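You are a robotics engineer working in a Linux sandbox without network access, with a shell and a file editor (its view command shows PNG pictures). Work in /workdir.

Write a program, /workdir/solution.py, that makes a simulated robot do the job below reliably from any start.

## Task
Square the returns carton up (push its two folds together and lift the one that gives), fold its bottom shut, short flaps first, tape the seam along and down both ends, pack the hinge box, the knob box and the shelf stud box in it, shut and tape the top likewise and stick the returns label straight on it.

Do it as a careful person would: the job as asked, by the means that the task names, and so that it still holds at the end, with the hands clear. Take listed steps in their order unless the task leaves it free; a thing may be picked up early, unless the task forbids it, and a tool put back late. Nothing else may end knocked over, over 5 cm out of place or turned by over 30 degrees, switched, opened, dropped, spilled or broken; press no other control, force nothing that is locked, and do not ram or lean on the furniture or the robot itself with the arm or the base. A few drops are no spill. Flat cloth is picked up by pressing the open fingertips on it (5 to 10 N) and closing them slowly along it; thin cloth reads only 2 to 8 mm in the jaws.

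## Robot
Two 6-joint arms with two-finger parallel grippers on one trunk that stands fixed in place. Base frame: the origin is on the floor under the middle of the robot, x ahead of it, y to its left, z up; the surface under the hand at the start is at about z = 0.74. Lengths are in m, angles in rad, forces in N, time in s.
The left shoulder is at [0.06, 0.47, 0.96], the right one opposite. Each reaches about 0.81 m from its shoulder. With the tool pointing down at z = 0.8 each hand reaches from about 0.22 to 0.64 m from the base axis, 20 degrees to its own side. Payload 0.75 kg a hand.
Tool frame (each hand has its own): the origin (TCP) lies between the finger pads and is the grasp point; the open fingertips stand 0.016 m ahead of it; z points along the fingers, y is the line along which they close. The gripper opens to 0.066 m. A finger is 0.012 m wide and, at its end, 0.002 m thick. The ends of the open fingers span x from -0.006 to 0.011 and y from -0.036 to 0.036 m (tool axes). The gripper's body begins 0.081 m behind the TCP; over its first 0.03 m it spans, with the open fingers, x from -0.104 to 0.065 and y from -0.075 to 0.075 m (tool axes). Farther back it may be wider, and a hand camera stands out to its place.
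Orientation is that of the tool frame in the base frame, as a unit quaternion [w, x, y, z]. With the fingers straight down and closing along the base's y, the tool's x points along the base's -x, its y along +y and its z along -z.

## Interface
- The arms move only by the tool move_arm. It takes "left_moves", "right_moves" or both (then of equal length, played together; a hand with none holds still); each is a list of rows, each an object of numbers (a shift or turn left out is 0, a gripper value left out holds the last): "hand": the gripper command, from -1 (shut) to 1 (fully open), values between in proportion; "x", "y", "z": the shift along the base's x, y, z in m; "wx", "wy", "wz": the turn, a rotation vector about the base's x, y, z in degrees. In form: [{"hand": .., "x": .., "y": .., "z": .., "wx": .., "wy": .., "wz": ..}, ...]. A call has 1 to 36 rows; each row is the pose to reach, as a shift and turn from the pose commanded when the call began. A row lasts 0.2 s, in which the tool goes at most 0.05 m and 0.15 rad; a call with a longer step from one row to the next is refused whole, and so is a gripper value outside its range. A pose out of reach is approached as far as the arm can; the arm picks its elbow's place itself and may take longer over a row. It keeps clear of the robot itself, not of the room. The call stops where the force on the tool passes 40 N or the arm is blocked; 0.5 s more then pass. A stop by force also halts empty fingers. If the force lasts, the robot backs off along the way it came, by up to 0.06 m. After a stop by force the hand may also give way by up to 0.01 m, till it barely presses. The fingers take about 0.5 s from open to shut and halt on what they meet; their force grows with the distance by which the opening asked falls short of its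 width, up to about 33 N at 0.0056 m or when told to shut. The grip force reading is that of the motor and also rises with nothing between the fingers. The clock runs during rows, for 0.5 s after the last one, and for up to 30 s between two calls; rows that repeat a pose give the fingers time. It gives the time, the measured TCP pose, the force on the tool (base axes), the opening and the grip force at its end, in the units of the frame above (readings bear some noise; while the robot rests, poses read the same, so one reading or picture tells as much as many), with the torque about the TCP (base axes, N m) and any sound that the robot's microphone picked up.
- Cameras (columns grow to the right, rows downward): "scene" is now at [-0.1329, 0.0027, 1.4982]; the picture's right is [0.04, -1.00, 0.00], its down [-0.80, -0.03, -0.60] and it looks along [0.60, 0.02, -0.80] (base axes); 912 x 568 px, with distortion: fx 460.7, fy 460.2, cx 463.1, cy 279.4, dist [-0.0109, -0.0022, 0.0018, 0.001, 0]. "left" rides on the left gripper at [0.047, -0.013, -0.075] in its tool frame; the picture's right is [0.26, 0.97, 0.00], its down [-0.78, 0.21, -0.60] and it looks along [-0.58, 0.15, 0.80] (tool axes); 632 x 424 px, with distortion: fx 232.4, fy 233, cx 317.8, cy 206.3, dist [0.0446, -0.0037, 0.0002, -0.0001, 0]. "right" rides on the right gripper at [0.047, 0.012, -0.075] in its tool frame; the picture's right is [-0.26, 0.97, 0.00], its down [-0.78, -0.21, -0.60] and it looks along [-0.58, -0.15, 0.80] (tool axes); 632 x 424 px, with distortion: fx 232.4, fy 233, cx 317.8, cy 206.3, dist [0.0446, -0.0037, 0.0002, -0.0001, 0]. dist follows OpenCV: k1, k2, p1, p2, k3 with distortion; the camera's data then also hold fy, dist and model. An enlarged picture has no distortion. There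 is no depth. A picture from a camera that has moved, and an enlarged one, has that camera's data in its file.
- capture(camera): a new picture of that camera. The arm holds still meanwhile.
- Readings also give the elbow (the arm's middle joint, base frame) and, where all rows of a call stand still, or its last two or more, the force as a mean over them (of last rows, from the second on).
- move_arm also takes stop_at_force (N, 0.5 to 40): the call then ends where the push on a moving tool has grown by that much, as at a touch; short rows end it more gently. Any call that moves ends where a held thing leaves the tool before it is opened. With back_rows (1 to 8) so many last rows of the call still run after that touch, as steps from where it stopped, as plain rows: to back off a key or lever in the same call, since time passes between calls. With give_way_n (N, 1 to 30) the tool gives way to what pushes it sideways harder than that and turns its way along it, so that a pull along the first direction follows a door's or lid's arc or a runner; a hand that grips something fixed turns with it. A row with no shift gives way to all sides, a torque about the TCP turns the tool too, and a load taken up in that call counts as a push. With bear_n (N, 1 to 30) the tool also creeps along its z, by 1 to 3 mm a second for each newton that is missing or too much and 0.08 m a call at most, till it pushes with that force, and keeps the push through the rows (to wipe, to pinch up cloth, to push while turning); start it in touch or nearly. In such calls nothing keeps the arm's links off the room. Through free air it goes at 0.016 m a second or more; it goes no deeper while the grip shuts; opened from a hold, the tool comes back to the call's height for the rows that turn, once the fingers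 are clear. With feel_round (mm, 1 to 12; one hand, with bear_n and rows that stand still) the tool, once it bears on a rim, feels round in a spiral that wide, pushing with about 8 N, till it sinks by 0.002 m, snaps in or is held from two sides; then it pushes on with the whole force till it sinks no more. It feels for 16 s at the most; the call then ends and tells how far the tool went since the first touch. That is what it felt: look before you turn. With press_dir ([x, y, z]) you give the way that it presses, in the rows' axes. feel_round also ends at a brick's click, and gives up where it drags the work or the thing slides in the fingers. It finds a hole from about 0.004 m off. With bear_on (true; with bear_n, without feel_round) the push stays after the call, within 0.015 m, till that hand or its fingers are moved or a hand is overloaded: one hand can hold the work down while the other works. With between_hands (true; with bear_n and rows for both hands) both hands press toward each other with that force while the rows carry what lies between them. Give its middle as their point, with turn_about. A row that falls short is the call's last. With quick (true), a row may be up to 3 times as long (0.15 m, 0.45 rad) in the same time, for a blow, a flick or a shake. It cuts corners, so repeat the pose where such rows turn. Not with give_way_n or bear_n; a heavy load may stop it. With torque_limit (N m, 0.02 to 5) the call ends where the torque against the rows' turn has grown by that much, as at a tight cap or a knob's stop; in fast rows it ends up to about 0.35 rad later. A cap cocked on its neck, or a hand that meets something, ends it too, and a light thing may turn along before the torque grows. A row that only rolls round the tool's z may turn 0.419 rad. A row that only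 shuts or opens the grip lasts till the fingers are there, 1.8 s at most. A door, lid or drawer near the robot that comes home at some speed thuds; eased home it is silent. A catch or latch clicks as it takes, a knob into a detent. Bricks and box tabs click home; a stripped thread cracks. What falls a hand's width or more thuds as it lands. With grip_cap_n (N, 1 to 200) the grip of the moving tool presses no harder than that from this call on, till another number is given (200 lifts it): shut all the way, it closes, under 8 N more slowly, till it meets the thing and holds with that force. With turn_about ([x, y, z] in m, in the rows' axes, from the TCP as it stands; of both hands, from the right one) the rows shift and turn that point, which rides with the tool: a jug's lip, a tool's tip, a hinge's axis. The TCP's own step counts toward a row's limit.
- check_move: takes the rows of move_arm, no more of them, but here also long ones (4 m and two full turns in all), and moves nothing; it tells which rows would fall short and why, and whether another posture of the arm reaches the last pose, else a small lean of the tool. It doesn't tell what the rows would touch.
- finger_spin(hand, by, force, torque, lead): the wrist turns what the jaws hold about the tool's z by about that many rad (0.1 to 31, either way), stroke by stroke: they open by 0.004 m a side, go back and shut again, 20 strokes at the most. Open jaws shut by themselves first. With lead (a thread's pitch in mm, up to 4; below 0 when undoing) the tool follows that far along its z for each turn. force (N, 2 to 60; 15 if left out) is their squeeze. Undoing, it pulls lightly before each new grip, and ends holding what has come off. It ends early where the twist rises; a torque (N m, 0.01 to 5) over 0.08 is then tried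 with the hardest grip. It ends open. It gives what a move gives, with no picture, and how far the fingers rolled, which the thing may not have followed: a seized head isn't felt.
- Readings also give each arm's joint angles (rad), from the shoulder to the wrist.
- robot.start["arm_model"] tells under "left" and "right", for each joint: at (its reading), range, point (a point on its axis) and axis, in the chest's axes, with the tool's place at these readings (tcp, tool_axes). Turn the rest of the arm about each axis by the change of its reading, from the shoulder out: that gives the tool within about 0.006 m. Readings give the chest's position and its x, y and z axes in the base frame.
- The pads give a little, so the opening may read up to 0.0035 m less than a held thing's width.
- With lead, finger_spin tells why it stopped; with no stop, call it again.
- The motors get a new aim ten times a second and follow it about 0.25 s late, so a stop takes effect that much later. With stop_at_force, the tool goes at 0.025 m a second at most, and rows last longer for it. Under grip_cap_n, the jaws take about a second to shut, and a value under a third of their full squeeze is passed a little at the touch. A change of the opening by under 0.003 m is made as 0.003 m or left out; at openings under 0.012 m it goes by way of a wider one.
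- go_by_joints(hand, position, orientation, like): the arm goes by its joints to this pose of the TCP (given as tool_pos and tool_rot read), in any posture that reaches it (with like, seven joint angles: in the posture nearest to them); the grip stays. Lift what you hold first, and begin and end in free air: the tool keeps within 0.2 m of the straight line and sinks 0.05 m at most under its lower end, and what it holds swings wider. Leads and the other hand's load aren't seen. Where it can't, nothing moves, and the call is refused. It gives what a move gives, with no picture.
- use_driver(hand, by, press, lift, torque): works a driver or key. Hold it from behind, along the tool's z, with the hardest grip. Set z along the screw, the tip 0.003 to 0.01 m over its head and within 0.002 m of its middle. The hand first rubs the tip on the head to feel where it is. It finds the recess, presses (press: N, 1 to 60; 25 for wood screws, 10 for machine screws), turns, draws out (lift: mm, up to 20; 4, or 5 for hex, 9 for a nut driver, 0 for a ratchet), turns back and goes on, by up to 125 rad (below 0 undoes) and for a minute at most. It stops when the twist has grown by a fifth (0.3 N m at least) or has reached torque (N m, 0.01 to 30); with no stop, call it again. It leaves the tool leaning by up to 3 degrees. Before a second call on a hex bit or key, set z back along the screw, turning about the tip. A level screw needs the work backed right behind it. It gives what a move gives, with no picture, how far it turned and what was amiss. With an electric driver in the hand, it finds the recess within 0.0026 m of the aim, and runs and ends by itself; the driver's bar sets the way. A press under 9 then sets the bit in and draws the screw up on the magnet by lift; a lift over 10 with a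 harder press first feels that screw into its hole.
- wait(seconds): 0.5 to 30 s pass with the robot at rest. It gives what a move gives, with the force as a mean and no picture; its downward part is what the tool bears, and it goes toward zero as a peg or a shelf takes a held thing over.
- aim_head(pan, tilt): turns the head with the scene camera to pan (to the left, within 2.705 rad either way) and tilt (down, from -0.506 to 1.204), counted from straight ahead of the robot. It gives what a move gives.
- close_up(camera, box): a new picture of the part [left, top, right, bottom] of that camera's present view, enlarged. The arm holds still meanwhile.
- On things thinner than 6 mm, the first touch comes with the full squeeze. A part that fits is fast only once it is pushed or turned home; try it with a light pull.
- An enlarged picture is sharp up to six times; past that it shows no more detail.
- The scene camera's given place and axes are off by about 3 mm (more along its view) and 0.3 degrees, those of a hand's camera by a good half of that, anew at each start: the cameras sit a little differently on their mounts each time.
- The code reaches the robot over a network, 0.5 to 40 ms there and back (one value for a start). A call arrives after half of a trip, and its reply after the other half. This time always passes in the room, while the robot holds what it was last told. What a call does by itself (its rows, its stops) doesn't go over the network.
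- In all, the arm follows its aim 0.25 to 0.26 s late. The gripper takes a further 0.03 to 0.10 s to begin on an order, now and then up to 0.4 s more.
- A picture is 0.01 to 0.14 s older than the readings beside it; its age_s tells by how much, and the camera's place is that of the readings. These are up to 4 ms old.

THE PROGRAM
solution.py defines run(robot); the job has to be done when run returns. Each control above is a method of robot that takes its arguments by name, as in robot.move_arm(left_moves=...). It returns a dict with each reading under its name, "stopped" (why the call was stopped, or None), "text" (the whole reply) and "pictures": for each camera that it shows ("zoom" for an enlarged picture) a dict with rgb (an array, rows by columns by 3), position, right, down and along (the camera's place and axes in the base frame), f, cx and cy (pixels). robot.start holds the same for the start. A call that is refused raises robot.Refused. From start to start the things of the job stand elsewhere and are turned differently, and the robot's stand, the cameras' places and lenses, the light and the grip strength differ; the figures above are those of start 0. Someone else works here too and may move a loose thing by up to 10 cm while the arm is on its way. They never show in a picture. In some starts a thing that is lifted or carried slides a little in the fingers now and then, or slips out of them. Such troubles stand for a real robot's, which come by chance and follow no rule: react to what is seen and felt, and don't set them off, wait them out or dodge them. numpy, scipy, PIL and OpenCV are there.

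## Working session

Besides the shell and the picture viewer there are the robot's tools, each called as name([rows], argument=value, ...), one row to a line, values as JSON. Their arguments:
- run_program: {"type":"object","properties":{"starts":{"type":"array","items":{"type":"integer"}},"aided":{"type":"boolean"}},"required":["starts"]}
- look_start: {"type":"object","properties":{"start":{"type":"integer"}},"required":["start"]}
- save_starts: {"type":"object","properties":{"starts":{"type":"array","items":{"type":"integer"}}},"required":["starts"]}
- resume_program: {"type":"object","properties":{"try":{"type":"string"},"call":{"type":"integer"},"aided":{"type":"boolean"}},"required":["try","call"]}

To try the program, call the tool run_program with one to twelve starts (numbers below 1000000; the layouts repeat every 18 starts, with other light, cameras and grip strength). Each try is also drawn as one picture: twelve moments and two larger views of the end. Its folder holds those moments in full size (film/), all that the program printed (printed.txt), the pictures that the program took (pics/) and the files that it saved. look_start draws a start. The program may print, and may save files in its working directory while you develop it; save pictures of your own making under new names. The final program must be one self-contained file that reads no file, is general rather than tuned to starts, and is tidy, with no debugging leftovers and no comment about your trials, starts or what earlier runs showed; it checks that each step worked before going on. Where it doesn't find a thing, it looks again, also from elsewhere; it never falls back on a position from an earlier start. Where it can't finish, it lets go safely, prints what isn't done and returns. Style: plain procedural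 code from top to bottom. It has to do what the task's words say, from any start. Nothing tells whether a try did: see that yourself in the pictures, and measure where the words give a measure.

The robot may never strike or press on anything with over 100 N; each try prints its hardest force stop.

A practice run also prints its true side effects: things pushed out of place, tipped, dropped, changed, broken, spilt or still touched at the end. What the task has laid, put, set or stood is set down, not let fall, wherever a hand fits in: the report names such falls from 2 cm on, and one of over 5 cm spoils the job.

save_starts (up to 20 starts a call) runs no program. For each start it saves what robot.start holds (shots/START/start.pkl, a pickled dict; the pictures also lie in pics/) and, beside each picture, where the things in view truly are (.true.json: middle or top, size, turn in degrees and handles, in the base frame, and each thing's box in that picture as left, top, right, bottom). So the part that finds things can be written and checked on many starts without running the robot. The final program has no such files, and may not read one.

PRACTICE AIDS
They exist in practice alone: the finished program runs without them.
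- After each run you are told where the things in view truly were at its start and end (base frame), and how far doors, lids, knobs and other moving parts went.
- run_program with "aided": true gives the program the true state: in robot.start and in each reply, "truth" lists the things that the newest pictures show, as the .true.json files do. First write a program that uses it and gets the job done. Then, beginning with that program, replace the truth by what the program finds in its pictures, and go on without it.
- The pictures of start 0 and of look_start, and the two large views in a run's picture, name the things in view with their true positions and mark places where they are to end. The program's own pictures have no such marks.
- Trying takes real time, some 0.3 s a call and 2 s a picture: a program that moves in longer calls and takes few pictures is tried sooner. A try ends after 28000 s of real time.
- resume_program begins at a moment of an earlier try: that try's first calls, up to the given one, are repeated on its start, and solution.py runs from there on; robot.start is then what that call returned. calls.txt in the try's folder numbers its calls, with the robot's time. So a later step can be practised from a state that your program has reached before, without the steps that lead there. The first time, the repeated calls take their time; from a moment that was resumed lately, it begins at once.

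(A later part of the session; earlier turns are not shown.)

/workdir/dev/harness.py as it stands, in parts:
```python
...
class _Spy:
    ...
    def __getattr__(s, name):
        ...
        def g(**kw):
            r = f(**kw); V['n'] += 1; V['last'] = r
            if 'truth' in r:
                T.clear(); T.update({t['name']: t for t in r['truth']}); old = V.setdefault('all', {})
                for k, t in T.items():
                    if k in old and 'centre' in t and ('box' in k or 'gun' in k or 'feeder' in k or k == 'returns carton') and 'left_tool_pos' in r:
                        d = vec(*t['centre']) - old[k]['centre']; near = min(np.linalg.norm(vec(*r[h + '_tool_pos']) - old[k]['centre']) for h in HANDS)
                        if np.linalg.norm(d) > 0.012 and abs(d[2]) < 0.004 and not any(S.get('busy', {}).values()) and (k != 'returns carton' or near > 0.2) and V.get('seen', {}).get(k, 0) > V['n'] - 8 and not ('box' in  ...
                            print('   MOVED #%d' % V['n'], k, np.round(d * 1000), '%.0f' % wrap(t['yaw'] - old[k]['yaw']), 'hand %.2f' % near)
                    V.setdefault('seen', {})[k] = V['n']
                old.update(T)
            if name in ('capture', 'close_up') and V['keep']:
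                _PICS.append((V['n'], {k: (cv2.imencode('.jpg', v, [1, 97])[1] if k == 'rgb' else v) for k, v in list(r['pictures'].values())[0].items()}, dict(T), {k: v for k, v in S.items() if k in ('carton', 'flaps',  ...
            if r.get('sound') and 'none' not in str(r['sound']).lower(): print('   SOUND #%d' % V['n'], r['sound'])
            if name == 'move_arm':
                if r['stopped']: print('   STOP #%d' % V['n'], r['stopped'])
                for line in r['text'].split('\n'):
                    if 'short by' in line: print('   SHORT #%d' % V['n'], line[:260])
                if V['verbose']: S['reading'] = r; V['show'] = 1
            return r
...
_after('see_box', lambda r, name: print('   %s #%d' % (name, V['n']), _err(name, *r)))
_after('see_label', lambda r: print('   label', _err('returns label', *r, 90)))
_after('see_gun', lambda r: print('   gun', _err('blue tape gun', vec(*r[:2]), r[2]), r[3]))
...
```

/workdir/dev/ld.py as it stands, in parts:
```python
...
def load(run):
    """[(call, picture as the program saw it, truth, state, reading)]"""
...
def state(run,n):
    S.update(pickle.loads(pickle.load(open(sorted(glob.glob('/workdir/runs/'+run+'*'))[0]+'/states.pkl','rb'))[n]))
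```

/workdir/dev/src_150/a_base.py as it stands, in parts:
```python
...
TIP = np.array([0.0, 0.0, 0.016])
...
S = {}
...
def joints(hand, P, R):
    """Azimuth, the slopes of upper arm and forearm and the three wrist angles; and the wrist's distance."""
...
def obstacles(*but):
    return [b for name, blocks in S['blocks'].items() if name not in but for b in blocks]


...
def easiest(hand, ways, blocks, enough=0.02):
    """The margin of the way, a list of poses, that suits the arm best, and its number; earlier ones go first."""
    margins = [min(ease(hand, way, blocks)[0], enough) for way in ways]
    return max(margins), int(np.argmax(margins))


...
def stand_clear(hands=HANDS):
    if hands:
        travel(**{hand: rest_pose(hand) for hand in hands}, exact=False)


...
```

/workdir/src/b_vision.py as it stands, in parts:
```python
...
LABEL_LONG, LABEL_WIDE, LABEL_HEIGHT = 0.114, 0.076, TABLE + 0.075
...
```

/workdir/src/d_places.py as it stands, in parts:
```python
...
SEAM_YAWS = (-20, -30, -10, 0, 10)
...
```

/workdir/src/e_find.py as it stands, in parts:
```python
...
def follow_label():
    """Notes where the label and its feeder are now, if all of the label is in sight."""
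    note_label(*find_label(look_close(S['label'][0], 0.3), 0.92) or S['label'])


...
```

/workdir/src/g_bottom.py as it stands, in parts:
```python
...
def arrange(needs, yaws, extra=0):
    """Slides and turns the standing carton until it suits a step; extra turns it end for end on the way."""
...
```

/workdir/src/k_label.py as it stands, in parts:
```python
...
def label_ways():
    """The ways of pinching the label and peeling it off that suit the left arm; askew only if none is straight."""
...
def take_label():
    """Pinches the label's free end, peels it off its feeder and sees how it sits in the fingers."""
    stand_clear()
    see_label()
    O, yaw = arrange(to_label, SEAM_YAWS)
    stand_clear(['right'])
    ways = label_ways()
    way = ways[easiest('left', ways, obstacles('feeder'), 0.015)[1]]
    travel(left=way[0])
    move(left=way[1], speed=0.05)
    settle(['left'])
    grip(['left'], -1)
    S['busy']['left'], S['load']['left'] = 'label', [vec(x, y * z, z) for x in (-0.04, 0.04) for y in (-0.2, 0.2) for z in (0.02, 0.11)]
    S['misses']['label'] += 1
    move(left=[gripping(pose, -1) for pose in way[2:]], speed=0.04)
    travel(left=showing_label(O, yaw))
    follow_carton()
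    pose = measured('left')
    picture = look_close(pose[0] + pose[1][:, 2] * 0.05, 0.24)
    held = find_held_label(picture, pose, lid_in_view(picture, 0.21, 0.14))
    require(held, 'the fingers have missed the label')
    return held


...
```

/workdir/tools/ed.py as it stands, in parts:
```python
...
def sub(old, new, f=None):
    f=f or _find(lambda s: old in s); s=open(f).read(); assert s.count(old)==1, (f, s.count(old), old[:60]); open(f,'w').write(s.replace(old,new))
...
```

resume_program(try="150_start58", call=1354, aided=true)

```text
start 58: the program ran to its end; ended at 1600 s after 96 calls; force stops 0; side effects: none; picture: runs/153_start58/film.png
truly, at the start (base frame, m): returns carton middle [0.434, -0.154, 0.742], turned -91.0 degrees; hinge box middle [0.503, 0.21, 0.759], turned -86.0 degrees; returns carton inside top [0.389, -0.153, 0.818], turned -91.0 degrees; knob box middle [0.385, 0.104, 0.759], turned 10.0 degrees; shelf stud box middle [0.616, 0.061, 0.754], turned -178.0 degrees; returns label middle [0.605, 0.189, 0.815], turned -106.0 degrees; returns carton left bottom flap middle [0.349, -0.117, 0.748], turned to 0.0 degrees (shut 90.0, open 0.0); returns carton front bottom flap middle [0.345, -0.152, 0.742], turned to 0.0 degrees (shut 90.0, open 0.0); returns carton left wall middle [0.434, -0.118, 0.748], turned to 2.0 degrees (shut 90.0, open 0.0); returns carton back bottom flap middle [0.343, -0.302, 0.751], turned to 0.0 degrees (shut 90.0, open 0.0); returns carton left top flap middle [0.519, -0.12, 0.748], turned to 0.0 degrees (shut 90.0, open 0.0); returns carton back wall middle [0.432, -0.303, 0.751], turned to 178.0 degrees (shut 90.0, open 0.0); returns carton front top flap middle [0.523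, -0.155, 0.742], turned to 0.0 degrees (shut 90.0, open 0.0); label feeder middle [0.63, 0.182, 0.777], turned -106.0 degrees; returns carton back top flap middle [0.52, -0.305, 0.751], turned to 0.0 degrees (shut 90.0, open 0.0)
truly, at the end (base frame, m): returns carton middle [0.395, -0.057, 0.792], turned 164.0 degrees; hinge box middle [0.429, 0.013, 0.764], turned 74.0 degrees; knob box middle [0.415, 0.012, 0.801], turned 74.0 degrees; shelf stud box middle [0.369, 0.027, 0.761], turned 76.0 degrees; returns label middle [0.426, 0.041, 0.845], turned -106.0 degrees; blue tape gun middle [0.52, -0.525, 0.769], turned 10.0 degrees
truly, parts that move: returns carton left bottom flap turns from 90 (shut) to 0 (open) degrees: 0 at the start, -9 to 151.1 on the way, 89.7 at the end; returns carton front bottom flap turns from 90 (shut) to 0 (open) degrees: 0 at the start, -0.1 to 90.4 on the way, 89.9 at the end; returns carton left wall turns from 90 (shut) to 0 (open) degrees: 2 at the start, 2 to 135 on the way, 90.8 at the end; returns carton back bottom flap turns from 90 (shut) to 0 (open) degrees: 0 at the start, -10.6 to 90.4 on the way, 89.9 at the end; returns carton left top flap turns from 90 (shut) to 0 (open) degrees: 0 at the start, -1.6 to 155.7 on the way, 94.3 at the end; returns carton back wall turns from 90 (shut) to 0 (open) degrees: 178 at the start, 45 to 178 on the way, 89.2 at the end; returns carton front top flap turns from 90 (shut) to 0 (open) degrees: 0 at the start, -115.6 to 90.4 on the way, 90 at the end; returns carton back top flap turns from 90 (shut) to 0 (open) degrees: 0 at the start, -96.2 to 90.5 on the way, 90.3 at the end
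   (monitor see_label: TypeError('Value after * must be an iterable, not NoneType'))
   MOVED #1369 hinge box [ -5. -12.   0.] -1 hand 0.13
   MOVED #1369 knob box [ -5. -12.   0.] 0 hand 0.11
   MOVED #1369 shelf stud box [ -5. -11.   0.] -1 hand 0.10
The end
```

resume_program(try="150_start63", call=1597, aided=true)

```text
start 63: the program ran to its end; ended at 1893 s after 99 calls; force stops 1, the hardest at 46 N; side effects: none; picture: runs/154_start63/film.png
truly, at the start (base frame, m): returns carton middle [0.306, -0.247, 0.742], turned -90.0 degrees; hinge box middle [0.245, 0.158, 0.759], turned -104.0 degrees; returns carton inside top [0.262, -0.247, 0.818], turned -90.0 degrees; knob box middle [0.239, -0.03, 0.759], turned 106.0 degrees; shelf stud box middle [0.402, -0.079, 0.754], turned -23.0 degrees; returns label middle [0.365, 0.119, 0.815], turned -54.0 degrees; returns carton back top flap middle [0.395, -0.397, 0.751], turned to 0.0 degrees (shut 90.0, open 0.0); label feeder middle [0.386, 0.134, 0.777], turned -54.0 degrees; returns carton back wall middle [0.306, -0.397, 0.751], turned to 178.0 degrees (shut 90.0, open 0.0); leaflet middle [0.609, -0.269, 0.873], turned -92.0 degrees; returns carton front top flap middle [0.395, -0.247, 0.742], turned to 0.0 degrees (shut 90.0, open 0.0); returns carton left wall middle [0.307, -0.212, 0.748], turned to 2.0 degrees (shut 90.0, open 0.0); returns carton left bottom flap middle [0.222, -0.212, 0.748], turned to 0.0 degrees (shut 90.0, open 0.0); returns carton left top flap middle [0.392, -0.212, 0.748], turned to 0.0 degrees (shut 90.0, open 0.0); returns carton back bottom flap middle [0.217, -0.397, 0.751], turned to 0.0 degrees (shut 90.0, open 0.0); returns carton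 front bottom flap middle [0.218, -0.247, 0.742], turned to 0.0 degrees (shut 90.0, open 0.0)
truly, at the end (base frame, m): returns carton middle [0.368, -0.127, 0.792], turned 168.0 degrees; hinge box middle [0.393, -0.062, 0.764], turned 79.0 degrees; returns carton inside top [0.383, -0.052, 0.748], turned 168.0 degrees; knob box middle [0.381, -0.059, 0.802], turned 80.0 degrees; shelf stud box middle [0.33, -0.049, 0.761], turned 79.0 degrees; returns label middle [0.387, -0.028, 0.846], turned -102.0 degrees; blue tape gun middle [0.357, -0.656, 0.769], turned -12.0 degrees
truly, parts that move: returns carton back top flap turns from 90 (shut) to 0 (open) degrees: 0 at the start, -109.8 to 90.4 on the way, 90.2 at the end; returns carton back wall turns from 90 (shut) to 0 (open) degrees: 178 at the start, 45 to 178 on the way, 89.6 at the end; returns carton front top flap turns from 90 (shut) to 0 (open) degrees: 0 at the start, -119.9 to 90.3 on the way, 89.9 at the end; returns carton left wall turns from 90 (shut) to 0 (open) degrees: 2 at the start, 2 to 135 on the way, 90.4 at the end; returns carton left bottom flap turns from 90 (shut) to 0 (open) degrees: 0 at the start, -7.8 to 150.4 on the way, 89.7 at the end; returns carton left top flap turns from 90 (shut) to 0 (open) degrees: 0 at the start, -1.9 to 156.1 on the way, 94.3 at the end; returns carton back bottom flap turns from 90 (shut) to 0 (open) degrees: 0 at the start, -10.2 to 90.4 on the way, 89.9 at the end; returns carton front bottom flap turns from 90 (shut) to 0 (open) degrees: 0 at the start, -0.1 to 90.4 on the way, 89.9 at the end
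be an iterable, not NoneType'))
   MOVED #1612 hinge box [ 17. -89.   0.] -11 hand 0.12
   MOVED #1612 knob box [ 16. -87.   0.] -12 hand 0.11
   MOVED #1612 shelf stud box [ 16. -76.   0.] -12 hand 0.16
   MOVED #1613 hinge box [-10.  -7.   0.] 1 hand 0.15
   MOVED #1613 knob box [-10.  -7.   0.] 1 hand 0.14
   MOVED #1613 shelf stud box [-10.  -8.   0.] 1 hand 0.15
   MOVED #1626 hinge box [29. 78.  0.] -11 hand 0.10
   MOVED #1626 knob box [30. 81.  0.] -11 hand 0.10
   MOVED #1626 shelf stud box [32. 90.  0.] -12 hand 0.16
   MOVED #1627 hinge box [-2. 14.  0.] -1 hand 0.13
   MOVED #1627 knob box [-2. 14.  0.] -2 hand 0.13
   MOVED #1627 shelf stud box [-2. 16.  0.] -1 hand 0.16
The end
```

```bash
cd /workdir && sed -i "s/_after('see_label', lambda r: print('   label', _err('returns label', \*r, 90)))/_after('see_label', lambda r: print('   label', _err('returns label', *S['label'], 90)))/" dev/harness.py; sed -i "s/and not ('box' in k and V.get('packed'))/and not ('box' in k and t['centre'][2] > 0.7605)/" dev/harness.py; grep -v MOVED runs/153_start58/log.txt | cut -c1-220; grep -v MOVED runs/154_start63/log.txt | cut -c1-220
```

```text
   (monitor see_label: TypeError('Value after * must be an iterable, not NoneType'))
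   carton #1357 [0.431 0.036] -19.1 [] m0.99   
   choose to_turn [0.44 0.  ] 0 18
   choose to_label [0.42 0.02] -20 27
   carton #1361 [0.43  0.036] -18.8 [] m0.99 err [-1. -1.] 0.2  th90.8 bb=90 bt=90 ft=90 lb=90 lt=94 rb=90 rt=90 
   stroke -> [0.42 0.02] -20
   carton #1371 [0.422 0.022] -18.3 [] m0.99 err [-1. -1.] 0.7  th90.8 bb=90 bt=90 fb=90 ft=90 lb=90 lt=94 rt=90 
MARK 1371 arrange t=1511 real=23 O[0.423 0.023 0.792] y161.0 t[-0. -0.  1.] th90.8 bb=90 bt=90 fb=90 ft=90 lb=90 lt=94 rt=90 
   grip #1377 l[0.552 0.2   0.832] lag[ 2  2 -8] F[-8  4 12] o0 r[ 0.284 -0.625  1.031] lag[-3  1 -1] F[ 3 -1  2] o66
   carton #1381 [0.421 0.023] -18.7 [] m0.96 err [-2. -0.] 0.3  th90.8 bb=90 bt=90 fb=90 ft=90 lt=94 rb=90 rt=90 
   held label #1382 end[7. 0. 1.] askew -0.4 -> centre[0.371 0.034 0.922] yaw -33.7 ('true', array([0.377, 0.033, 0.907]), -34.0, 35)
MARK 1382 take_label t=1532 real=48 O[0.423 0.023 0.792] y161.0 t[-0. -0.  1.] th90.8 bb=90 bt=90 fb=90 ft=90 lt=94 rb=90 rt=90 
   label at [ 2. 26.  4.] 1 0 [0.845, 0.86]
   grip #1401 l[0.375 0.059 0.863] lag[-2 -2 -6] F[-1  2  7] o12 r[0.471 0.04  0.861] lag[ -3   1 -13] F[-1 -2 11] o0
   carton #1448 [0.418 0.016] -15.9 [] m0.98   
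   stuck (array([-2., 24.,  0.]), np.float64(0.4))
   label at [ 1. 27. -2.] 0 0 [0.845, 0.846]
MARK 1449 stick_label t=1600 real=158  
The end
   (monitor see_label: TypeError('Value after * must be an iterable, not NoneType'))
   carton #1600 [ 0.346 -0.038] 8.4 [] m0.99   
   choose to_turn [ 0.36 -0.13] 0 4
   choose to_label [ 0.39 -0.04] -20 4
   carton #1603 [ 0.346 -0.039] 8.5 [] m0.99 err [1. 1.] -0.5  th90.4 bt=90 ft=90 lb=90 lt=94 rb=90 rt=90 
   stroke -> [ 0.36 -0.13] -3
   carton #1614 [ 0.361 -0.13 ] -4.5 [] m0.99 err [1. 2.] -0.5  th90.4 bb=90 bt=90 fb=90 ft=90 lb=90 lt=94 rt=90 
   carton #1617 [ 0.362 -0.13 ] -4.5 [] m0.98 err [2. 2.] -0.5  th90.4 bb=90 bt=90 ft=90 lb=90 lt=94 rt=90 
   stroke -> [ 0.39 -0.04] -20
   carton #1628 [ 0.394 -0.039] -15.1 [] m1.00 err [3. 2.] -0.1  th90.4 bt=90 ft=90 lb=90 lt=94 rb=90 rt=90 
MARK 1628 arrange t=1812 real=42 O[ 0.391 -0.041  0.792] y165.0 t[-0. -0.  1.] th90.4 bt=90 ft=90 lb=90 lt=94 rb=90 rt=90 
   grip #1635 l[0.317 0.101 0.84 ] lag[ -5  -3 -13] F[-3  4 14] o0 r[ 0.287 -0.625  1.029] lag[-6  0  1] F[ 2 -2  1] o66
   carton #1639 [ 0.394 -0.039] -15.1 [] m0.95 err [3. 2.] -0.1  th90.4 bb=90 bt=90 fb=90 ft=90 lt=94 rb=90 rt=90 
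   held label #1640 end[22.  0.  1.] askew -3.3 -> centre[ 0.348 -0.017  0.92 ] yaw -33.9 ('true', array([ 0.348, -0.019,  0.908]), -34.0, 34)
MARK 1640 take_label t=1833 real=68 O[ 0.391 -0.041  0.792] y165.0 t[-0. -0.  1.] th90.4 bb=90 bt=90 fb=90 ft=90 lt=94 rb=90 rt=90 
   label at [-0. 26.  5.] -1 1 [0.845, 0.86]
   grip #1655 l[ 0.343 -0.021  0.863] lag[ -3   2 -11] F[0 3 6] o12 r[ 0.441 -0.019  0.868] lag[ -7   1 -11] F[-1 -2 10] o0
   carton #1694 [ 0.386 -0.051] -11.6 [] m0.98   
   stuck (array([-4., 24.,  0.]), np.float64(-0.2))
   label at [-4. 23. -1.] 0 0 [0.845, 0.846]
MARK 1695 stick_label t=1893 real=176  
The end
```

```bash
cd /workdir && ls runs/154_start63 runs/154_start63/film; sed -n '1628,1640p' runs/154_start63/calls.txt | cut -c1-200; cat dev/pv.py; cat dev/ld.py
```

```text
runs/154_start63:
calls.txt
film
film.png
log.txt
pics
pics.pkl
printed.txt
solution.py
states.pkl

runs/154_start63/film:
00_0s.png
01_59s.png
02_111s.png
03_181s.png
04_280s.png
05_445s.png
06_635s.png
07_827s.png
08_1018s.png
09_1260s.png
10_1551s.png
11_1893s.png
1628 1811.5 s close_up
1629 1816.0 s move_arm
1630 1820.0 s move_arm
1631 1820.7 s move_arm
1632 1822.2 s move_arm
1633 1823.1 s move_arm
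1634 1823.8 s move_arm
1635 1825.7 s move_arm
1636 1829.9 s move_arm
1637 1832.6 s move_arm
1638 1833.3 s move_arm
1639 1833.3 s close_up
1640 1833.4 s close_up
import sys,pickle,glob,cv2,numpy as np
# pv.py cols width run:n run:n ...  -> m.png
cols,w=int(sys.argv[1]),int(sys.argv[2]); ims=[]; cache={}
for a in sys.argv[3:]:
    run,ns=a.split(':')
    if run not in cache: cache[run]=pickle.load(open(sorted(glob.glob('runs/%s*'%run))[0]+'/pics.pkl','rb'))
    for n in ns.split(','):
        it=min(cache[run],key=lambda p:abs(p[0]-int(n)))
        im=cv2.imdecode(it[1]['rgb'],1)[...,::-1]; im=cv2.resize(im,(w,int(w*im.shape[0]/im.shape[1])),interpolation=cv2.INTER_AREA).copy()
        cv2.putText(im,'%s #%d'%(run,it[0]),(4,14),0,0.45,(0,0,255),1); ims.append(im)
h=max(i.shape[0] for i in ims); ims=[np.pad(i,((0,h-i.shape[0]),(0,0),(0,0))) for i in ims]
while len(ims)%cols: ims.append(ims[0]*0)
cv2.imwrite('m.png',np.vstack([np.hstack(ims[i:i+cols]) for i in range(0,len(ims),cols)]))
import pickle,sys,re,glob
exec(''.join(open(f).read() for f in sorted(glob.glob('/workdir/src/*.py'))))
np.set_printoptions(precision=3,suppress=True,linewidth=190)
def load(run):
    """[(call, picture as the program saw it, truth, state, reading)]"""
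    out=[]
    try:
        st=pickle.load(open(sorted(glob.glob('/workdir/runs/'+run+'*'))[0]+'/states.pkl','rb')); d=pickle.loads(st[max(st)])
        S.update({k:d[k] for k in ('drawings','near edge','left edge') if k in d})
    except Exception as e: print(e)
    for n,pic,T,s,r in pickle.load(open(sorted(glob.glob('/workdir/runs/'+run+'*'))[0]+'/pics.pkl','rb')):
        out.append((n,pic,T,s,r))
    return out
def ready(item):
    n,pic,T,s,r=item; S.update({'eye offsets':np.zeros(6),'joint offsets':{h:np.zeros(6) for h in HANDS}}); S.update(s); S['reading']=r
    p=dict(pic,rgb=cv2.imdecode(pic['rgb'],1)); cam='scene'
    if p['rgb'].shape[0]==424 and p['f']<300: cam=min(HANDS,key=lambda h:np.linalg.norm(vec(*r[h+'_tool_pos'])-p['position']))
    p=true_view(p,cam)
    if 'dist' not in p: p.update(rgb=cv2.resize(p['rgb'],None,fx=.5,fy=.5,interpolation=cv2.INTER_AREA),f=p['f']/2,cx=p['cx']/2-.25,cy=p['cy']/2-.25)
    w=s.get(cam+' wood')
    if w is None: w=wood_colour(p,at_height(measured(cam)[0],TABLE)+np.stack(np.meshgrid(*[np.arange(-.15,.15,0.005)]*2,0),-1)[:,:,0])
    return sort_colours(p,w)
def pic(run,n): 
    it=[i for i in load(run) if i[0]==n][0]; return ready(it),it[2]

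def state(run,n):
    S.update(pickle.loads(pickle.load(open(sorted(glob.glob('/workdir/runs/'+run+'*'))[0]+'/states.pkl','rb'))[n]))
```

```bash
cd /workdir && cat > dev/lb6.py <<'P'
exec(open('/workdir/dev/ld.py').read())
L=load('154_start63'); state('154_start63',1628)
print(S['label'], LABEL_LONG, LABEL_WIDE)
for it in L[:3]: print(it[0], it[2].get('returns label'), it[2].get('label feeder'))
ways=label_ways(); k=easiest('left', ways, obstacles('feeder'), 0.015); print(len(ways),k)
w=ways[k[1]]; print(w[1][0], w[1][1], w[1][0]+w[1][1]@TIP); print(S['joint offsets']['left']*57.3, joints('left',*w[1][:2]))
P
python3 dev/lb6.py; python3 dev/pv.py 3 500 154_start63:1598,1639,1640
```

```text
(array([0.356, 0.125, 0.815]), np.float64(31.23712744666156)) 0.114 0.076
1599 {'name': 'returns label', 'centre': [0.357, 0.125, 0.815], 'size': [0.076, 0.114, 0.0], 'yaw': -59.0, 'tilt': 0, 'foot_top_z': [0.814, 0.816]} None
1600 {'name': 'returns label', 'centre': [0.357, 0.125, 0.815], 'size': [0.076, 0.114, 0.0], 'yaw': -59.0, 'tilt': 0, 'foot_top_z': [0.814, 0.816]} None
1603 {'name': 'returns label', 'centre': [0.357, 0.125, 0.815], 'size': [0.076, 0.114, 0.0], 'yaw': -59.0, 'tilt': 0, 'foot_top_z': [0.814, 0.816]} {'name': 'label feeder', 'centre': [0.379, 0.138, 0.777], 'size': [0.12, 0.118, 0.075], 'yaw': -59.0, 'tilt': 0, 'foot_top_z': [0.74, 0.815]}
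1 (0.015, 0)
[0.312 0.098 0.827] [[-0.519  0.674  0.526]
 [ 0.855  0.409  0.319]
 [ 0.     0.616 -0.788]] [0.32  0.103 0.814]
[-0.018  0.196  0.048  0.555  1.379 -2.314] (array([-1.247,  0.818,  2.235,  0.707,  1.182, -0.591]), np.float64(0.4601002636432687))
```

View /workdir/m.png

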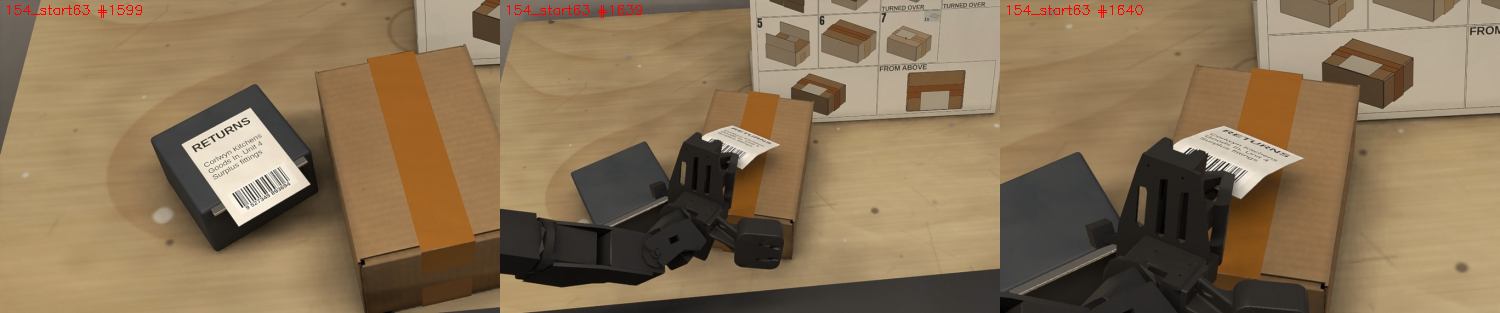

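```bash
cd /workdir && cat > dev/fd.py <<'P'
exec(open('/workdir/dev/ld.py').read())
for run in sys.argv[1:]:
    last=None; out=[]
    for it in load(run):
        t=it[2].get('label feeder')
        if t:
            c=np.r_[t['centre'][:2],t['yaw']/1000]
            if last is None or np.linalg.norm(c-last)>0.0025: out.append('#%d %s %.0f'%(it[0],np.round(c[:2]*1000).astype(int),t['yaw'])); last=c
    print(run,' '.join(out))
P
python3 dev/fd.py 154_start63 150_start63 150_start27 150_start45 150_start39 150_start41 150_start42 150_start43 150_start47 150_start48 150_start53 150_start58 150_start62
```

```text
154_start63 #1603 [379 138] -59 #1628 [371 146] -65
150_start63 #18 [386 134] -54 #441 [383 136] -56 #489 [380 137] -58 #1628 [378 140] -60 #1643 [376 142] -62
150_start27 #18 [386 134] -54 #343 [375 143] -62 #373 [381 147] -59 #1669 [375 156] -64 #1681 [372 158] -66
150_start45 #18 [386 134] -54 #440 [382 142] -61 #561 [401 263] -33 #1124 [394 240] -24
150_start39 #18 [476 269] -75
150_start41 #18 [611 170] -97
150_start42 #18 [583 308] -95
150_start43 #18 [684 127] -66
150_start47 #18 [613 120] -79
150_start48 #18 [604  53] -80
150_start53 #18 [661 174] -88
150_start58 #18 [630 182] -106
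150_start62 #18 [600 117] -91
```

```bash
cd /workdir && PYTHONPATH=tools python3 - <<'P'
from ed import *
sub("""    O, yaw = arrange(to_label, SEAM_YAWS)
    stand_clear(['right'])
""","""    O, yaw = arrange(to_label, SEAM_YAWS)
    stand_clear()
    follow_label()
""")
P
cat src/h_tape.py src/i_tape.py; python3 tools/ed.py lying_gun find_gun gun_parts
```

```text
# ---------------------------------------------------------------- the tape

def gun_way(gun):
    """The margin of the way of rolling this gun upright that suits the right arm best, and that way."""
    ways = [rolling_up(gun, swerve) for swerve in (-30, -45, -15, -60, 0)]
    room, best = easiest('right', ways, obstacles('gun'))
    return room, ways[best]


def carry_gun(poses, **options):
    require(move(right=poses, **options) and opening('right') > 0.01, 'the tape gun has slipped or caught')


def grip_gun(gun, pose):
    """Grips the handle of the lying gun in a pose, once the hand's camera has shown that the gun is still there."""
    travel(right=gripping(shifted(pose, Z * 0.07), 0.6))
    found = find_gun(look('right'))
    require(not found or same_lie(found, gun, 0.02, 9), 'the tape gun has been moved')
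    move(right=shifted(gripping(pose, 0.6), Z * 0.032), speed=0.1)
    settle(['right'])
    require(lower('right', pose, 0.018), 'a finger has landed on the tape gun')
    grip(['right'], -1)
    require(0.011 < opening('right') < 0.024, 'the fingers have missed the handle of the tape gun')
    del S['blocks']['gun']


def same_lie(a, b, shift, turned):
    """Whether the gun lies on the same side in both places, and no more than this shifted and turned."""
    return a[3] == b[3] and np.hypot(a[0] - b[0], a[1] - b[1]) < shift and abs(wrap(a[2] - b[2])) < turned


def drag_gun(goal):
    """Slides the gun some way toward goal, with a fingertip on its hub."""
    middle, R = lying_gun(*S['tape gun'])
    hub, by = middle + R @ ROLL + Z * GUN_HALF, unit(lying_gun(*goal)[0] - middle) * 0.2
    require(any(slide('right', 'gun', hub, by * share, 0.019) for share in (1, 0.5)), 'the tape gun lies out of reach')
    return see_gun()


def hang_gun(goal):
    """Lifts the gun by the end of its handle, so that it swings down, and lays it at goal, on either side."""
    gun = see_gun()
    ways = [hanging(gun, (goal[0], goal[1], goal[2] + askew, goal[3]), side, lean)
            for askew in (0, 16, -16) for lean in (0, 20, -20) for side in (1, -1)]
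    room, best = easiest('right', ways, obstacles('gun'))
    if room < -0.005:
        return drag_gun(goal)
    way = ways[best]
    grip_gun(gun, way[0])
    S['busy']['right'] = 'hanging gun'
    carry_gun(way[1:3], speed=0.1)
    S['load']['right'] = (drum(-Z * 0.17, 0.07, 0.26) @ way[2][1])
    travel(right=way[3])
    for pose in way[4:]:
        carry_gun(pose, speed=0.07)
        require(lag('right')[2] > -0.02, 'the tape gun does not lie down')
    grip(['right'], 0.6)
    S['busy']['right'], S['load']['right'] = None, ()
    nudge(['right'], Z * 0.08)
    stand_clear(['right'])
    return see_gun()


def ready_gun():
    """Finds the gun and, if it has fallen badly, brings it back. Where somebody else has moved it, that is its place."""
    stand_clear(['right'])
    before, gun = S['tape gun'], see_gun()
    if 'gun home' not in S or not S['gun astray'] and not same_lie(before, gun, 0.02, 9):
        S['gun home'] = gun
    home = S['gun home']
    for _ in range(7):
        if not same_lie(gun, home, 0.03, 24) and not (same_lie(gun, home, 1, 60) and gun_way(gun)[0] > 0):
            S['gun astray'] = True
            gun = hang_gun(home)
    require(gun[3] == home[3], 'the tape gun does not turn over')
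    return gun


def take_gun():
    S['gun in hand'] = GUN_AS_TAKEN
    gun = ready_gun()
    way = gun_way(gun)[1]
    grip_gun(gun, way[0])
    S['busy']['right'], S['load']['right'], S['gun astray'] = 'tape gun', gun_load(), True
    carry_gun(way[1:], spin=24)


def put_gun_back():
    for again in (False, True, True):
        if again:
            take_gun()
        S['gun in hand'] = GUN_AS_TAKEN
        way = gun_way(S['gun home'])[1]
        travel(right=way[-1])
        carry_gun([shifted(pose, Z * 0.002) for pose in way[-2::-1]], speed=0.08, spin=24)
        grip(['right'], 0.4)
        S['busy']['right'], S['load']['right'] = None, ()
        nudge(['right'], Z * 0.08)
        stand_clear(['right'])
        S['gun astray'] = not same_lie(see_gun(), S['gun home'], 0.03, 20)
        if not S['gun astray']:
            return
    raise RuntimeError('the tape gun is not back in its place')


def roller_point():
    p, R, _ = measured('right')
    return p + R @ roller_in_hand()


def twist():
    """The torque that the roller's load puts on the grip: above zero on the lid, below zero on the far wall."""
    return S['reading']['right_ft_torque'] @ heading(S['carton'][1] + 90)


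def sight_gun(touching=False):
    """Measures from the head how far aside the gun hangs in the hand; with the roller on the lid, also where it is."""
    p, R, _ = measured('right')
    offset, in_hand = gun_in_hand()
    (O, yaw), picture = S['carton'], look_close(p + R @ offset, 0.36)
    n, found = heading(yaw + 90), find_hanging_gun(picture, p + R @ offset, R @ in_hand, lid_in_view(picture, 0.235, 0.16))
    require(found, 'the tape gun is not in the hand')
    seen, hangs = found
    level = lid(O)[2] + 0.012 if touching else roller_point()[2]
    shift = on_level(picture, project(picture, seen), level) - roller_point()
    roller = roller_point() + n * (shift @ n) + Z * shift[2]
    S['gun in hand'] = R.T @ (roller - hangs @ ROLLER - p), R.T @ hangs
    S['load']['right'] = gun_load()


def land_roller():
    """Presses the roller on the far half of the seam, and learns from that where it really is."""
    travel(right=taping(*S['carton'], 0.07, 0.055))
    sight_gun()
    carry_gun(taping(*S['carton'], 0.07, 0.035), speed=0.1)
    settle(['right'])
    for _ in range(30):
        if twist() > ROLLING_TWIST - 0.07 or force('right')[2] > 12:
            return sight_gun(touching=True)
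        carry_gun(aim('right', -Z * np.clip(0.02 * (ROLLING_TWIST - twist()), 0.003, 0.006)), speed=0.05)
    raise RuntimeError('the roller has not met the lid')


def tape_top(first, last):
    """Rolls along the seam out to first and back to last, with an even push, and steers the roller as it goes."""
    O, yaw = S['carton']
    u, n = heading(yaw), heading(yaw + 90)
    land_roller()
    landed = lag('right')
    for along, way in ((first, 1), (last, -1)):
        for _ in range(16):
            miss, given = lid(O) + u * along - roller_point(), lag('right') - landed
            lacking = min(0.015 * (ROLLING_TWIST - twist()), 0.012 + given[2], 0.004)
            if miss @ u * way < 0.004 or miss[2] > (-0.004 if way > 0 else 0.004) or abs(given @ u) > 0.025:
                break
            carry_gun(aim('right', -Z * lacking + n * 0.6 * (miss @ n) + u * np.clip(miss @ u, -0.012, 0.012)), speed=0.05)
    carry_gun(aim('right', Z * 0.075 - (lag('right') - landed) * FLAT), speed=0.1)


def press_wall(unloaded, load, down):
    """Presses the roller on the far wall until the twist has grown by load or the grip gives, and rolls it down.

    The arm gives most across its own length, so the push is aimed that way lest the roller drift aside.
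    Fingers that are pried apart let the gun swing to the left, so the aim moves right as they open.
    """
    O, yaw = S['carton']
    u, n, soft = heading(yaw), heading(yaw + 90), heading(bearing(roller_point() - shoulder('right')) + 90)
    push = -(soft * (soft @ u) + 0.2 * u) / ((soft @ u) ** 2 + 0.2)
    sinking, gripped = False, opening('right')
    for _ in range(40):
        borne, pried = unloaded - twist(), opening('right') - gripped
        miss = lid(O) - Z * 0.006 - n * (0.003 + 2 * pried) - roller_point()
        if pried > (0.0028 if sinking else 0.0015) or miss @ u > -0.07:
            load = min(load, borne)
        sinking = sinking or borne > load - 0.05
        if sinking and miss[2] > down:
            break
        step = push * np.clip(0.02 * (load - borne), -0.002, 0.005) if sinking or borne > 0.17 else -u * 0.005
        carry_gun(aim('right', step + n * 0.4 * (miss @ n) + Z * (-0.005 if sinking else 0.5 * miss[2])), speed=0.05)


def tape_wall():
    """Backs the carton with the left hand and tapes its far wall.

    The gun leans so that its weight adds to the push, which a weak grip alone could not bear. It may swing
    aside in the fingers as it meets the wall, so it is sighted again after a first light push.
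    """
    O, yaw = S['carton']
    land_roller()
    carry_gun([taping(O, yaw, *spot) for spot in ((0.07, 0.045), (0.146, 0.04, WALL_TILT))], speed=0.1)
    if S['busy']['left']:
        nudge(['left'], Z * 0.05)
        S['busy']['left'] = None
    travel(left=backing(O, yaw, 0.02))
    move(backing(O, yaw, -0.002), taping(O, yaw, 0.146, -0.006, WALL_TILT), speed=0.08)
    settle(['right'])
    clear, unloaded = aim('right'), twist()
    press_wall(unloaded, 0.55, -1)
    follow_carton()
    sight_gun()
    n = heading(S['carton'][1] + 90)
    aside = (lid(S['carton'][0]) - roller_point()) @ n
    if abs(aside) > 0.006:
        carry_gun([clear, shifted(clear, n * aside)], speed=0.08)
    press_wall(unloaded, WALL_TWIST, 0.038)
    S['trim']['right'] = Z * GUN_SAG, S['trim']['right'][1]
    carry_gun([taping(O, yaw, *spot) for spot in ((0.15, -0.04, WALL_TILT), (0.15, 0.05, WALL_TILT), (0.08, 0.08, 95))], speed=0.1)
    move(left=[backing(O, yaw, 0.015), shifted(backing(O, yaw, 0.015), Z * 0.06)], speed=0.1)


def tape_gaps():
    """Looks at the seam: the places along its top that lack tape, and whether the near wall has its tape."""
    O, yaw = S['carton']
    return find_tape(look_close(lid(O) - heading(yaw) * 0.025, 0.29), O, yaw)


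def tape_half(gaps, wall):
    """Tapes gaps in the far half of the seam, while the left hand holds the carton, and if asked the far wall."""
    if S['busy']['left']:
        nudge(['left'], -Z * max(0.018 + lag('left')[2], 0), speed=0.05)
    elif gaps:
        hold_carton()
    take_gun()
    follow_carton()
    for beyond in (0.007, 0.013, 0.019):
        if gaps:
            tape_top(max(gaps) + beyond, min(gaps) - beyond / 2)
            O, yaw = S['carton']
            carry_gun(shifted(taping(O, yaw, 0.1, 0.07), -heading(yaw + 90) * 0.08))
            follow_carton()
            gaps[:] = [along for along in tape_gaps()[0] if along > 0]
    require(len(gaps) < 3, 'the tape does not take')
    if wall:
        tape_wall()
    put_gun_back()


def hold_carton():
    approach(left=holding_seam(*see_standing(), 0.025))
    require(press(['left'], 0.018), 'the left hand has missed the carton')
    S['busy']['left'] = 'seam'


def tape_seam():
    """Tapes the far half, turns the carton end for end and goes on so, until both ends have been seen taped."""
    far_wall, far_gaps = False, list(SEAM_SPOTS[5:])
    for _ in range(11):
        if far_gaps or not far_wall:
            persist(tape_half, far_gaps, not far_wall, hands=['right'])
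            let_go(['left'])
        stand_clear()
        see_standing()
        gaps, near_wall = tape_gaps()
        if far_wall and near_wall and not gaps:
            return
        arrange(to_tape(S['carton'][0][2]), SEAM_YAWS, 180)
        far_wall, far_gaps = near_wall, [-along for along in gaps if along < 0]
    raise RuntimeError('the tape has gaps')
def lying_gun(x, y, yaw, face):
    """Middle and axes of the gun on the table; face is 1 with the roll to the left of the handle, else -1."""
    return vec(x, y, TABLE + GUN_HALF), turn(Z, yaw) @ np.diag([1, face, face])

def find_gun(picture):
    """The lying tape gun as (x, y, yaw, face), from its blue handle and its hub or, where the plate hides that, its tape."""
    parts, spots = gun_parts(), {}
    for colour in ('blue', 'orange'):
        found = [(mask, on_level(picture, middle_of(mask), TABLE + 0.04))
                 for mask in patches(morph(picture[colour], cv2.MORPH_OPEN, 3), 8)]
        spots[colour] = [(mask, spot) for mask, spot in found if on_table(spot + X * 0.05)][:4]
    for face, colour, head, lift, hidden in ((1, 'blue', 'hub', 0.054, False), (-1, 'orange', 'tape', 0.025, ~picture['wood'])):
        def placed(part, lift):
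            return lambda x, y, yaw: [vec(x, y, TABLE + lift) + parts[part] @ lying_gun(x, y, yaw, face)[1].T]

        best = 0.66 + 0.04 * face, None
        for (mask, front), (handle, back) in ((a, b) for a in spots[colour] for b in spots['blue']):
            if 0.08 < np.linalg.norm(front - back) < 0.2:
                yaws = bearing(front - back) - face * vec(11.5, 0, -10)
                values, match = fit(picture, [(hull(mask), hidden, placed(head, lift)),
                                              (hull(handle), picture['dark'], placed('handle', 0.025 + 0.004 * face))],
                                    [(*(back + heading(yaw + 11 * face) * 0.093)[:2], yaw) for yaw in yaws], (0.005, 0.005, 3))
                best = max(best, (match, (*values, face)), key=lambda found: found[0])
        if best[1]:
            return best[1]

def gun_parts():
    roll = drum(ROLL, 0.054, 0.05)
    return {'roll': roll, 'roller': drum(ROLLER, 0.012, 2 * GUN_HALF), 'tape': np.vstack([roll, drum(ROLLER, 0.012, 0.05)]),
            'hub': drum(ROLL, 0.037, 0), 'handle': cuboid(vec(-0.0915, -0.0175, 0), np.eye(3), vec(0.123, 0.018, 0.034))}
```

```bash
cd /workdir && cat src/f_boxes.py src/j_pack.py
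```

```text
# --------------------------------------------------------------- the boxes


def astride(centre, yaw, grasp, above, grip):
    """Fingers astride a box in a grasp: by how much they are turned from its length, their lean, and how far they hold back."""
    turned, lean, back = grasp
    return on_box(centre - heading(yaw + 180 * round(turned / 180)) * back, heading(yaw + turned), lean, above, grip)


def box_grasp(hand, centre, yaw, blocks, grasps=NEAT_GRASPS):
    """The margin of the best grasp on a box, and that grasp."""
    room, best = easiest(hand, [[astride(centre, yaw, grasp, above, 1) for above in (0, 0.06)] for grasp in grasps], blocks, 0.012)
    return room, grasps[best]


def rough_grasps(name):
    """A narrow box may be taken askew; it turns straight between the fingers."""
    askew = min(1100 * (0.063 - BOXES[name][2]), 25)
    return [(end + askew * k, lean, 0.02 * abs(k) or back) for k in (0, 0.6, -0.6, 1, -1) for back in (0, 0.025)[:2 - bool(k)]
            for lean in (16, 28, 40, 50) for end in (0, 180)]


def take_box(hand, name, grasp):
    """Picks a box up, aiming by the hand's own camera."""
    centre, yaw = S[name]
    _, length, width, height = BOXES[name]
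    travel(**{hand: astride(centre, yaw, grasp, 0.06, 1)})
    for above in (0.04, None):
        found = find_box(look(hand), name)
        require(found and np.linalg.norm(found[0] - centre) < 0.03, 'the %s is not under the hand' % name)
        centre, yaw = found[0], yaw + wrap(found[1] - yaw, 180)
        if above:
            move(**{hand: astride(centre, yaw, grasp, above, 1)})
            settle([hand])
    move(**{hand: astride(centre, yaw, grasp, 0.033, 1)}, speed=0.06)
    require(lower(hand, astride(centre, yaw, grasp, 0, 1)), 'a finger has landed on or beside the ' + name)
    grip([hand], -1, 15)
    require(0.022 < opening(hand) < 0.06, 'the fingers have missed the ' + name)
    p, R, _ = measured(hand)
    S['load'][hand] = (cuboid(centre, turn(Z, yaw + grasp[0]), vec(length, width, height)) - p) @ R
    S['busy'][hand], S['taken at'] = name, aim(hand)
    del S['blocks'][name]
    require(move(**{hand: raised(hand, aim(hand), 0.05)}, speed=0.12), 'the %s has slipped' % name)


def set_down(hand, pose):
    """Lowers the held box from just above the pose until it stands, and opens the fingers a little."""
    name = S['busy'][hand]
    move(**{hand: shifted(pose, Z * 0.016)}, speed=0.1)
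    settle([hand])
    for _ in range(12):
        if measured(hand)[0][2] < pose[0][2] - 0.005 or force(hand)[2] > 8:
            break
        nudge([hand], -Z * 0.004, speed=0.05)
    require(opening(hand) > 0.022, 'the %s has slipped' % name)
    require(measured(hand)[0][2] < pose[0][2] + 0.014, 'the %s has landed on something' % name)
    grip([hand], jaws(opening(hand) + 0.012))
    S['busy'][hand], S['load'][hand] = None, ()


def put_box_back(hand):
    travel(**{hand: shifted(S['taken at'], Z * 0.05)}, exact=False)
    set_down(hand, S['taken at'])


def leeway(name, spots, yaw):
    """How well a box could stay at each spot: clear of the work, in the left hand's reach for packing, and in sight.

    Of the spots that are in the way, those are better from which the left hand can take it on.
    """
    blocks = obstacles(name, 'carton') + [block(*S['packing place'], 0.24, 0.3, 0.9)]
    reach = np.max([ease('left', [astride(0 * Z, yaw, grasp, above, 1) for above in (0, 0.06)], blocks, spots)
                    for grasp in NEAT_GRASPS], axis=0)
    apart = clearance(S['work room'], [box_block(name, 0 * Z, yaw)], -spots)
    hidden = clearance(np.outer((0.02, 0.06, 0.11), (-0.75, -0.38, 1)) + Z * 0.77, blocks, spots) < 0.01
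    return np.minimum(reach - 0.006, apart - 0.015) - 0.006 * hidden + 2 * np.minimum(reach - 0.015, 0) * (apart < 0.015)


def parking_place(hand, name, grasp):
    """The best place at which this hand can put a box down: its leeway, the middle and the box's heading."""
    spots = np.array([(x, y, 0) for x in np.arange(S['near edge'] + 0.05, 0.6, 0.02)
                      for y in np.arange(-0.16, S['left edge'] - 0.05, 0.02)])
    blocks, best = obstacles(name), (-1, None)
    for yaw in range(-150, 181, 30):
        room = np.minimum(ease(hand, [astride(0 * Z, yaw, (0, *grasp[1:]), above, 1) for above in (0, 0.06)], blocks, spots),
                          clearance(np.array(footprint(yaw, 0.06, 0.05)), blocks, spots))
        free = spots[room > 0.006]
        if len(free):
            later = leeway(name, free, yaw)
            scores = (np.minimum(later, 0.02) + 0.5 * np.minimum(room[room > 0.006], 0.02)
                      - 0.01 * np.linalg.norm(free - S[name][0] * FLAT, axis=1) + 0.01 * free[:, 1])
            k = scores.argmax()
            best = max(best, (scores[k], (later[k], free[k], yaw)), key=lambda found: found[0])
    return best[1]


def slide(hand, name, top, by, depth):
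    """Presses a fingertip on the top of a thing and draws it over the table. False if the arm has no room for that."""
    ways = [[dragging(hand, top + shift, lean, swerve) for shift in (Z * 0.03, 0 * Z, by)]
            for lean in (15, 28, 40, 50) for swerve in (0, 35, -35, 70, -70)]
    room, best = easiest(hand, ways, obstacles(name), 0.015)
    if room > 0.008:
        travel(**{hand: ways[best][0]})
        require(press([hand], depth), 'the fingertip has missed the ' + name)
        nudge([hand], by + unit(by) * 0.008, speed=0.04)
        nudge([hand], Z * 0.05)
        stand_clear([hand])
    return room > 0.008


def drag_box(name, takers):
    """Slides a box, with a fingertip on its top, to where one of these hands can grasp it easily. False if it cannot."""
    centre, yaw = S[name]
    top, blocks = at_height(centre, TABLE + BOXES[name][3]), obstacles(name)
    body = footprint(yaw, BOXES[name][1] / 2, BOXES[name][2] / 2) + centre * FLAT
    for by in (heading(a) * far for far in (0.04, 0.07, 0.11) for a in range(180, 540, 30)):
        if (clearance(body, blocks, np.outer((0.4, 0.7, 1), by)).min() > 0.003 and centre[0] + by[0] > S['near edge'] + 0.04
                and max(box_grasp(hand, centre + by, yaw, blocks, rough_grasps(name)[:16])[0] for hand in takers) > 0.0115):
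            if any(slide(hand, name, top, by, 0.007) for hand in HANDS):
                return True
    return False


def carry_box(name, hand, grasp):
    """Carries a box to the best place within this hand's reach. False if that is hardly better than where it is."""
    centre, yaw = S[name]
    now, place = leeway(name, (centre * FLAT)[None], yaw)[0], parking_place(hand, name, grasp)
    if not place or place[0] < now + 0.006 or place[0] < 0 and np.linalg.norm(place[1] - centre * FLAT) < 0.035:
        return False
    take_box(hand, name, grasp)
    pose = astride(*place[1:], (0, *grasp[1:]), 0, None)
    travel(**{hand: shifted(pose, Z * 0.05)}, exact=False)
    set_down(hand, pose)
    S[name] = at_height(place[1], centre[2]), place[2]
    S['blocks'][name] = [box_block(name, *S[name])]
    move(**{hand: raised(hand, aim(hand), 0.06)})
    stand_clear([hand])
    return True


def shift_box(name):
    """Moves a box one step toward a place where it may stay. False if no hand can bring it to a better one."""
    see_box(name)
    room, grasp = {}, {}
    for hand in HANDS:
        room[hand], grasp[hand] = box_grasp(hand, *S[name], obstacles(name), rough_grasps(name))
    cramped = [hand for hand in HANDS if room[hand] < 0.01]
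    moved = (any(carry_box(name, hand, grasp[hand]) for hand in HANDS if hand not in cramped)
             or cramped and drag_box(name, cramped)
             or any(carry_box(name, hand, grasp[hand]) for hand in cramped if room[hand] > -0.002))
    return bool(moved and see_box(name))


def clear_boxes(least=0.0):
    """Moves the boxes that have less leeway than this, those first that are easiest to take."""
    settled = []
    for name in BOXES:
        see_box(name)
    for _ in range(10):
        names = [name for name in BOXES if name not in settled and leeway(name, (S[name][0] * FLAT)[None], S[name][1])[0] < least]
        if names:
            name = max(names, key=lambda name: box_grasp('left', *S[name], obstacles(name), rough_grasps(name)[:8])[0])
            settled = [] if persist(shift_box, name) else settled + [name]


# ---------------------------------------------------------------- packing

def turn_over():
    """Lifts the carton between the hands, rolls it upright and sets it down where it is to be packed."""
    if S['carton'][0][2] == BOTTOM_UP:
        goal, goal_yaw, _ = choose(to_pack, SEAM_YAWS, S['carton'][0], obstacles('carton'))
        O, yaw = arrange(to_lift, [goal_yaw])
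        way = flipping(O, yaw, goal + TOP, goal_yaw, -0.016)
        approach(*rolling_over(O, yaw, 180, 0.03, -10))
        require(move_both(way[:1], speed=0.04), 'the hands have caught on the carton')
        require(move_both(way[1:-2], speed=0.08, spin=29), 'the carton has caught on something')
        S['flaps'] = 0, 0
        note_carton(goal + TOP, goal_yaw, standing_panels(UPRIGHT, 0, 0, 0, 90, 0, 0, 0, 0))
        if move_both(way[-2:-1], speed=0.07):
            move_both(way[-1:], speed=0.04)
        require(move_both(releasing(*S['carton']), speed=0.08), 'a hand has caught on something')
    O, yaw = see_standing()
    if len(find_tape(look_close(O + Z * 0.1, 0.26), at_height(O, BOTTOM_UP), yaw)[0]) < 4:
        S['carton'], S['flaps'] = (at_height(O, BOTTOM_UP), yaw), (90, 90)
        raise RuntimeError('the carton has not turned over')


def pack_box(name, along, above):
    see_box(name)
    for _ in range(3):
        if box_grasp('left', *S[name], obstacles(name))[0] > 0.002 or not shift_box(name):
            break
    take_box('left', name, box_grasp('left', *S[name], obstacles(name))[1])
    O, yaw = see_standing()
    way = entering(O, yaw)
    travel(left=way[0])
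    require(move(left=way[1:] + [in_carton(O, yaw, along / 2, 0.085)], speed=0.12), 'the %s has slipped' % name)
    settle(['left'])
    move(left=in_carton(O, yaw, along, 0.045 + above / 2), speed=0.08)
    settle(['left'])
    set_down('left', in_carton(O, yaw, along, above))
    move(left=[in_carton(O, yaw, along, 0.045 + above / 2), in_carton(O, yaw, along / 2, 0.085)], speed=0.14)
    shows = box_inside(look('left'), name, O, yaw)
    move(left=way[::-1], speed=0.14)
    require(shows > 0.06, 'the %s is not in the carton' % name)
```

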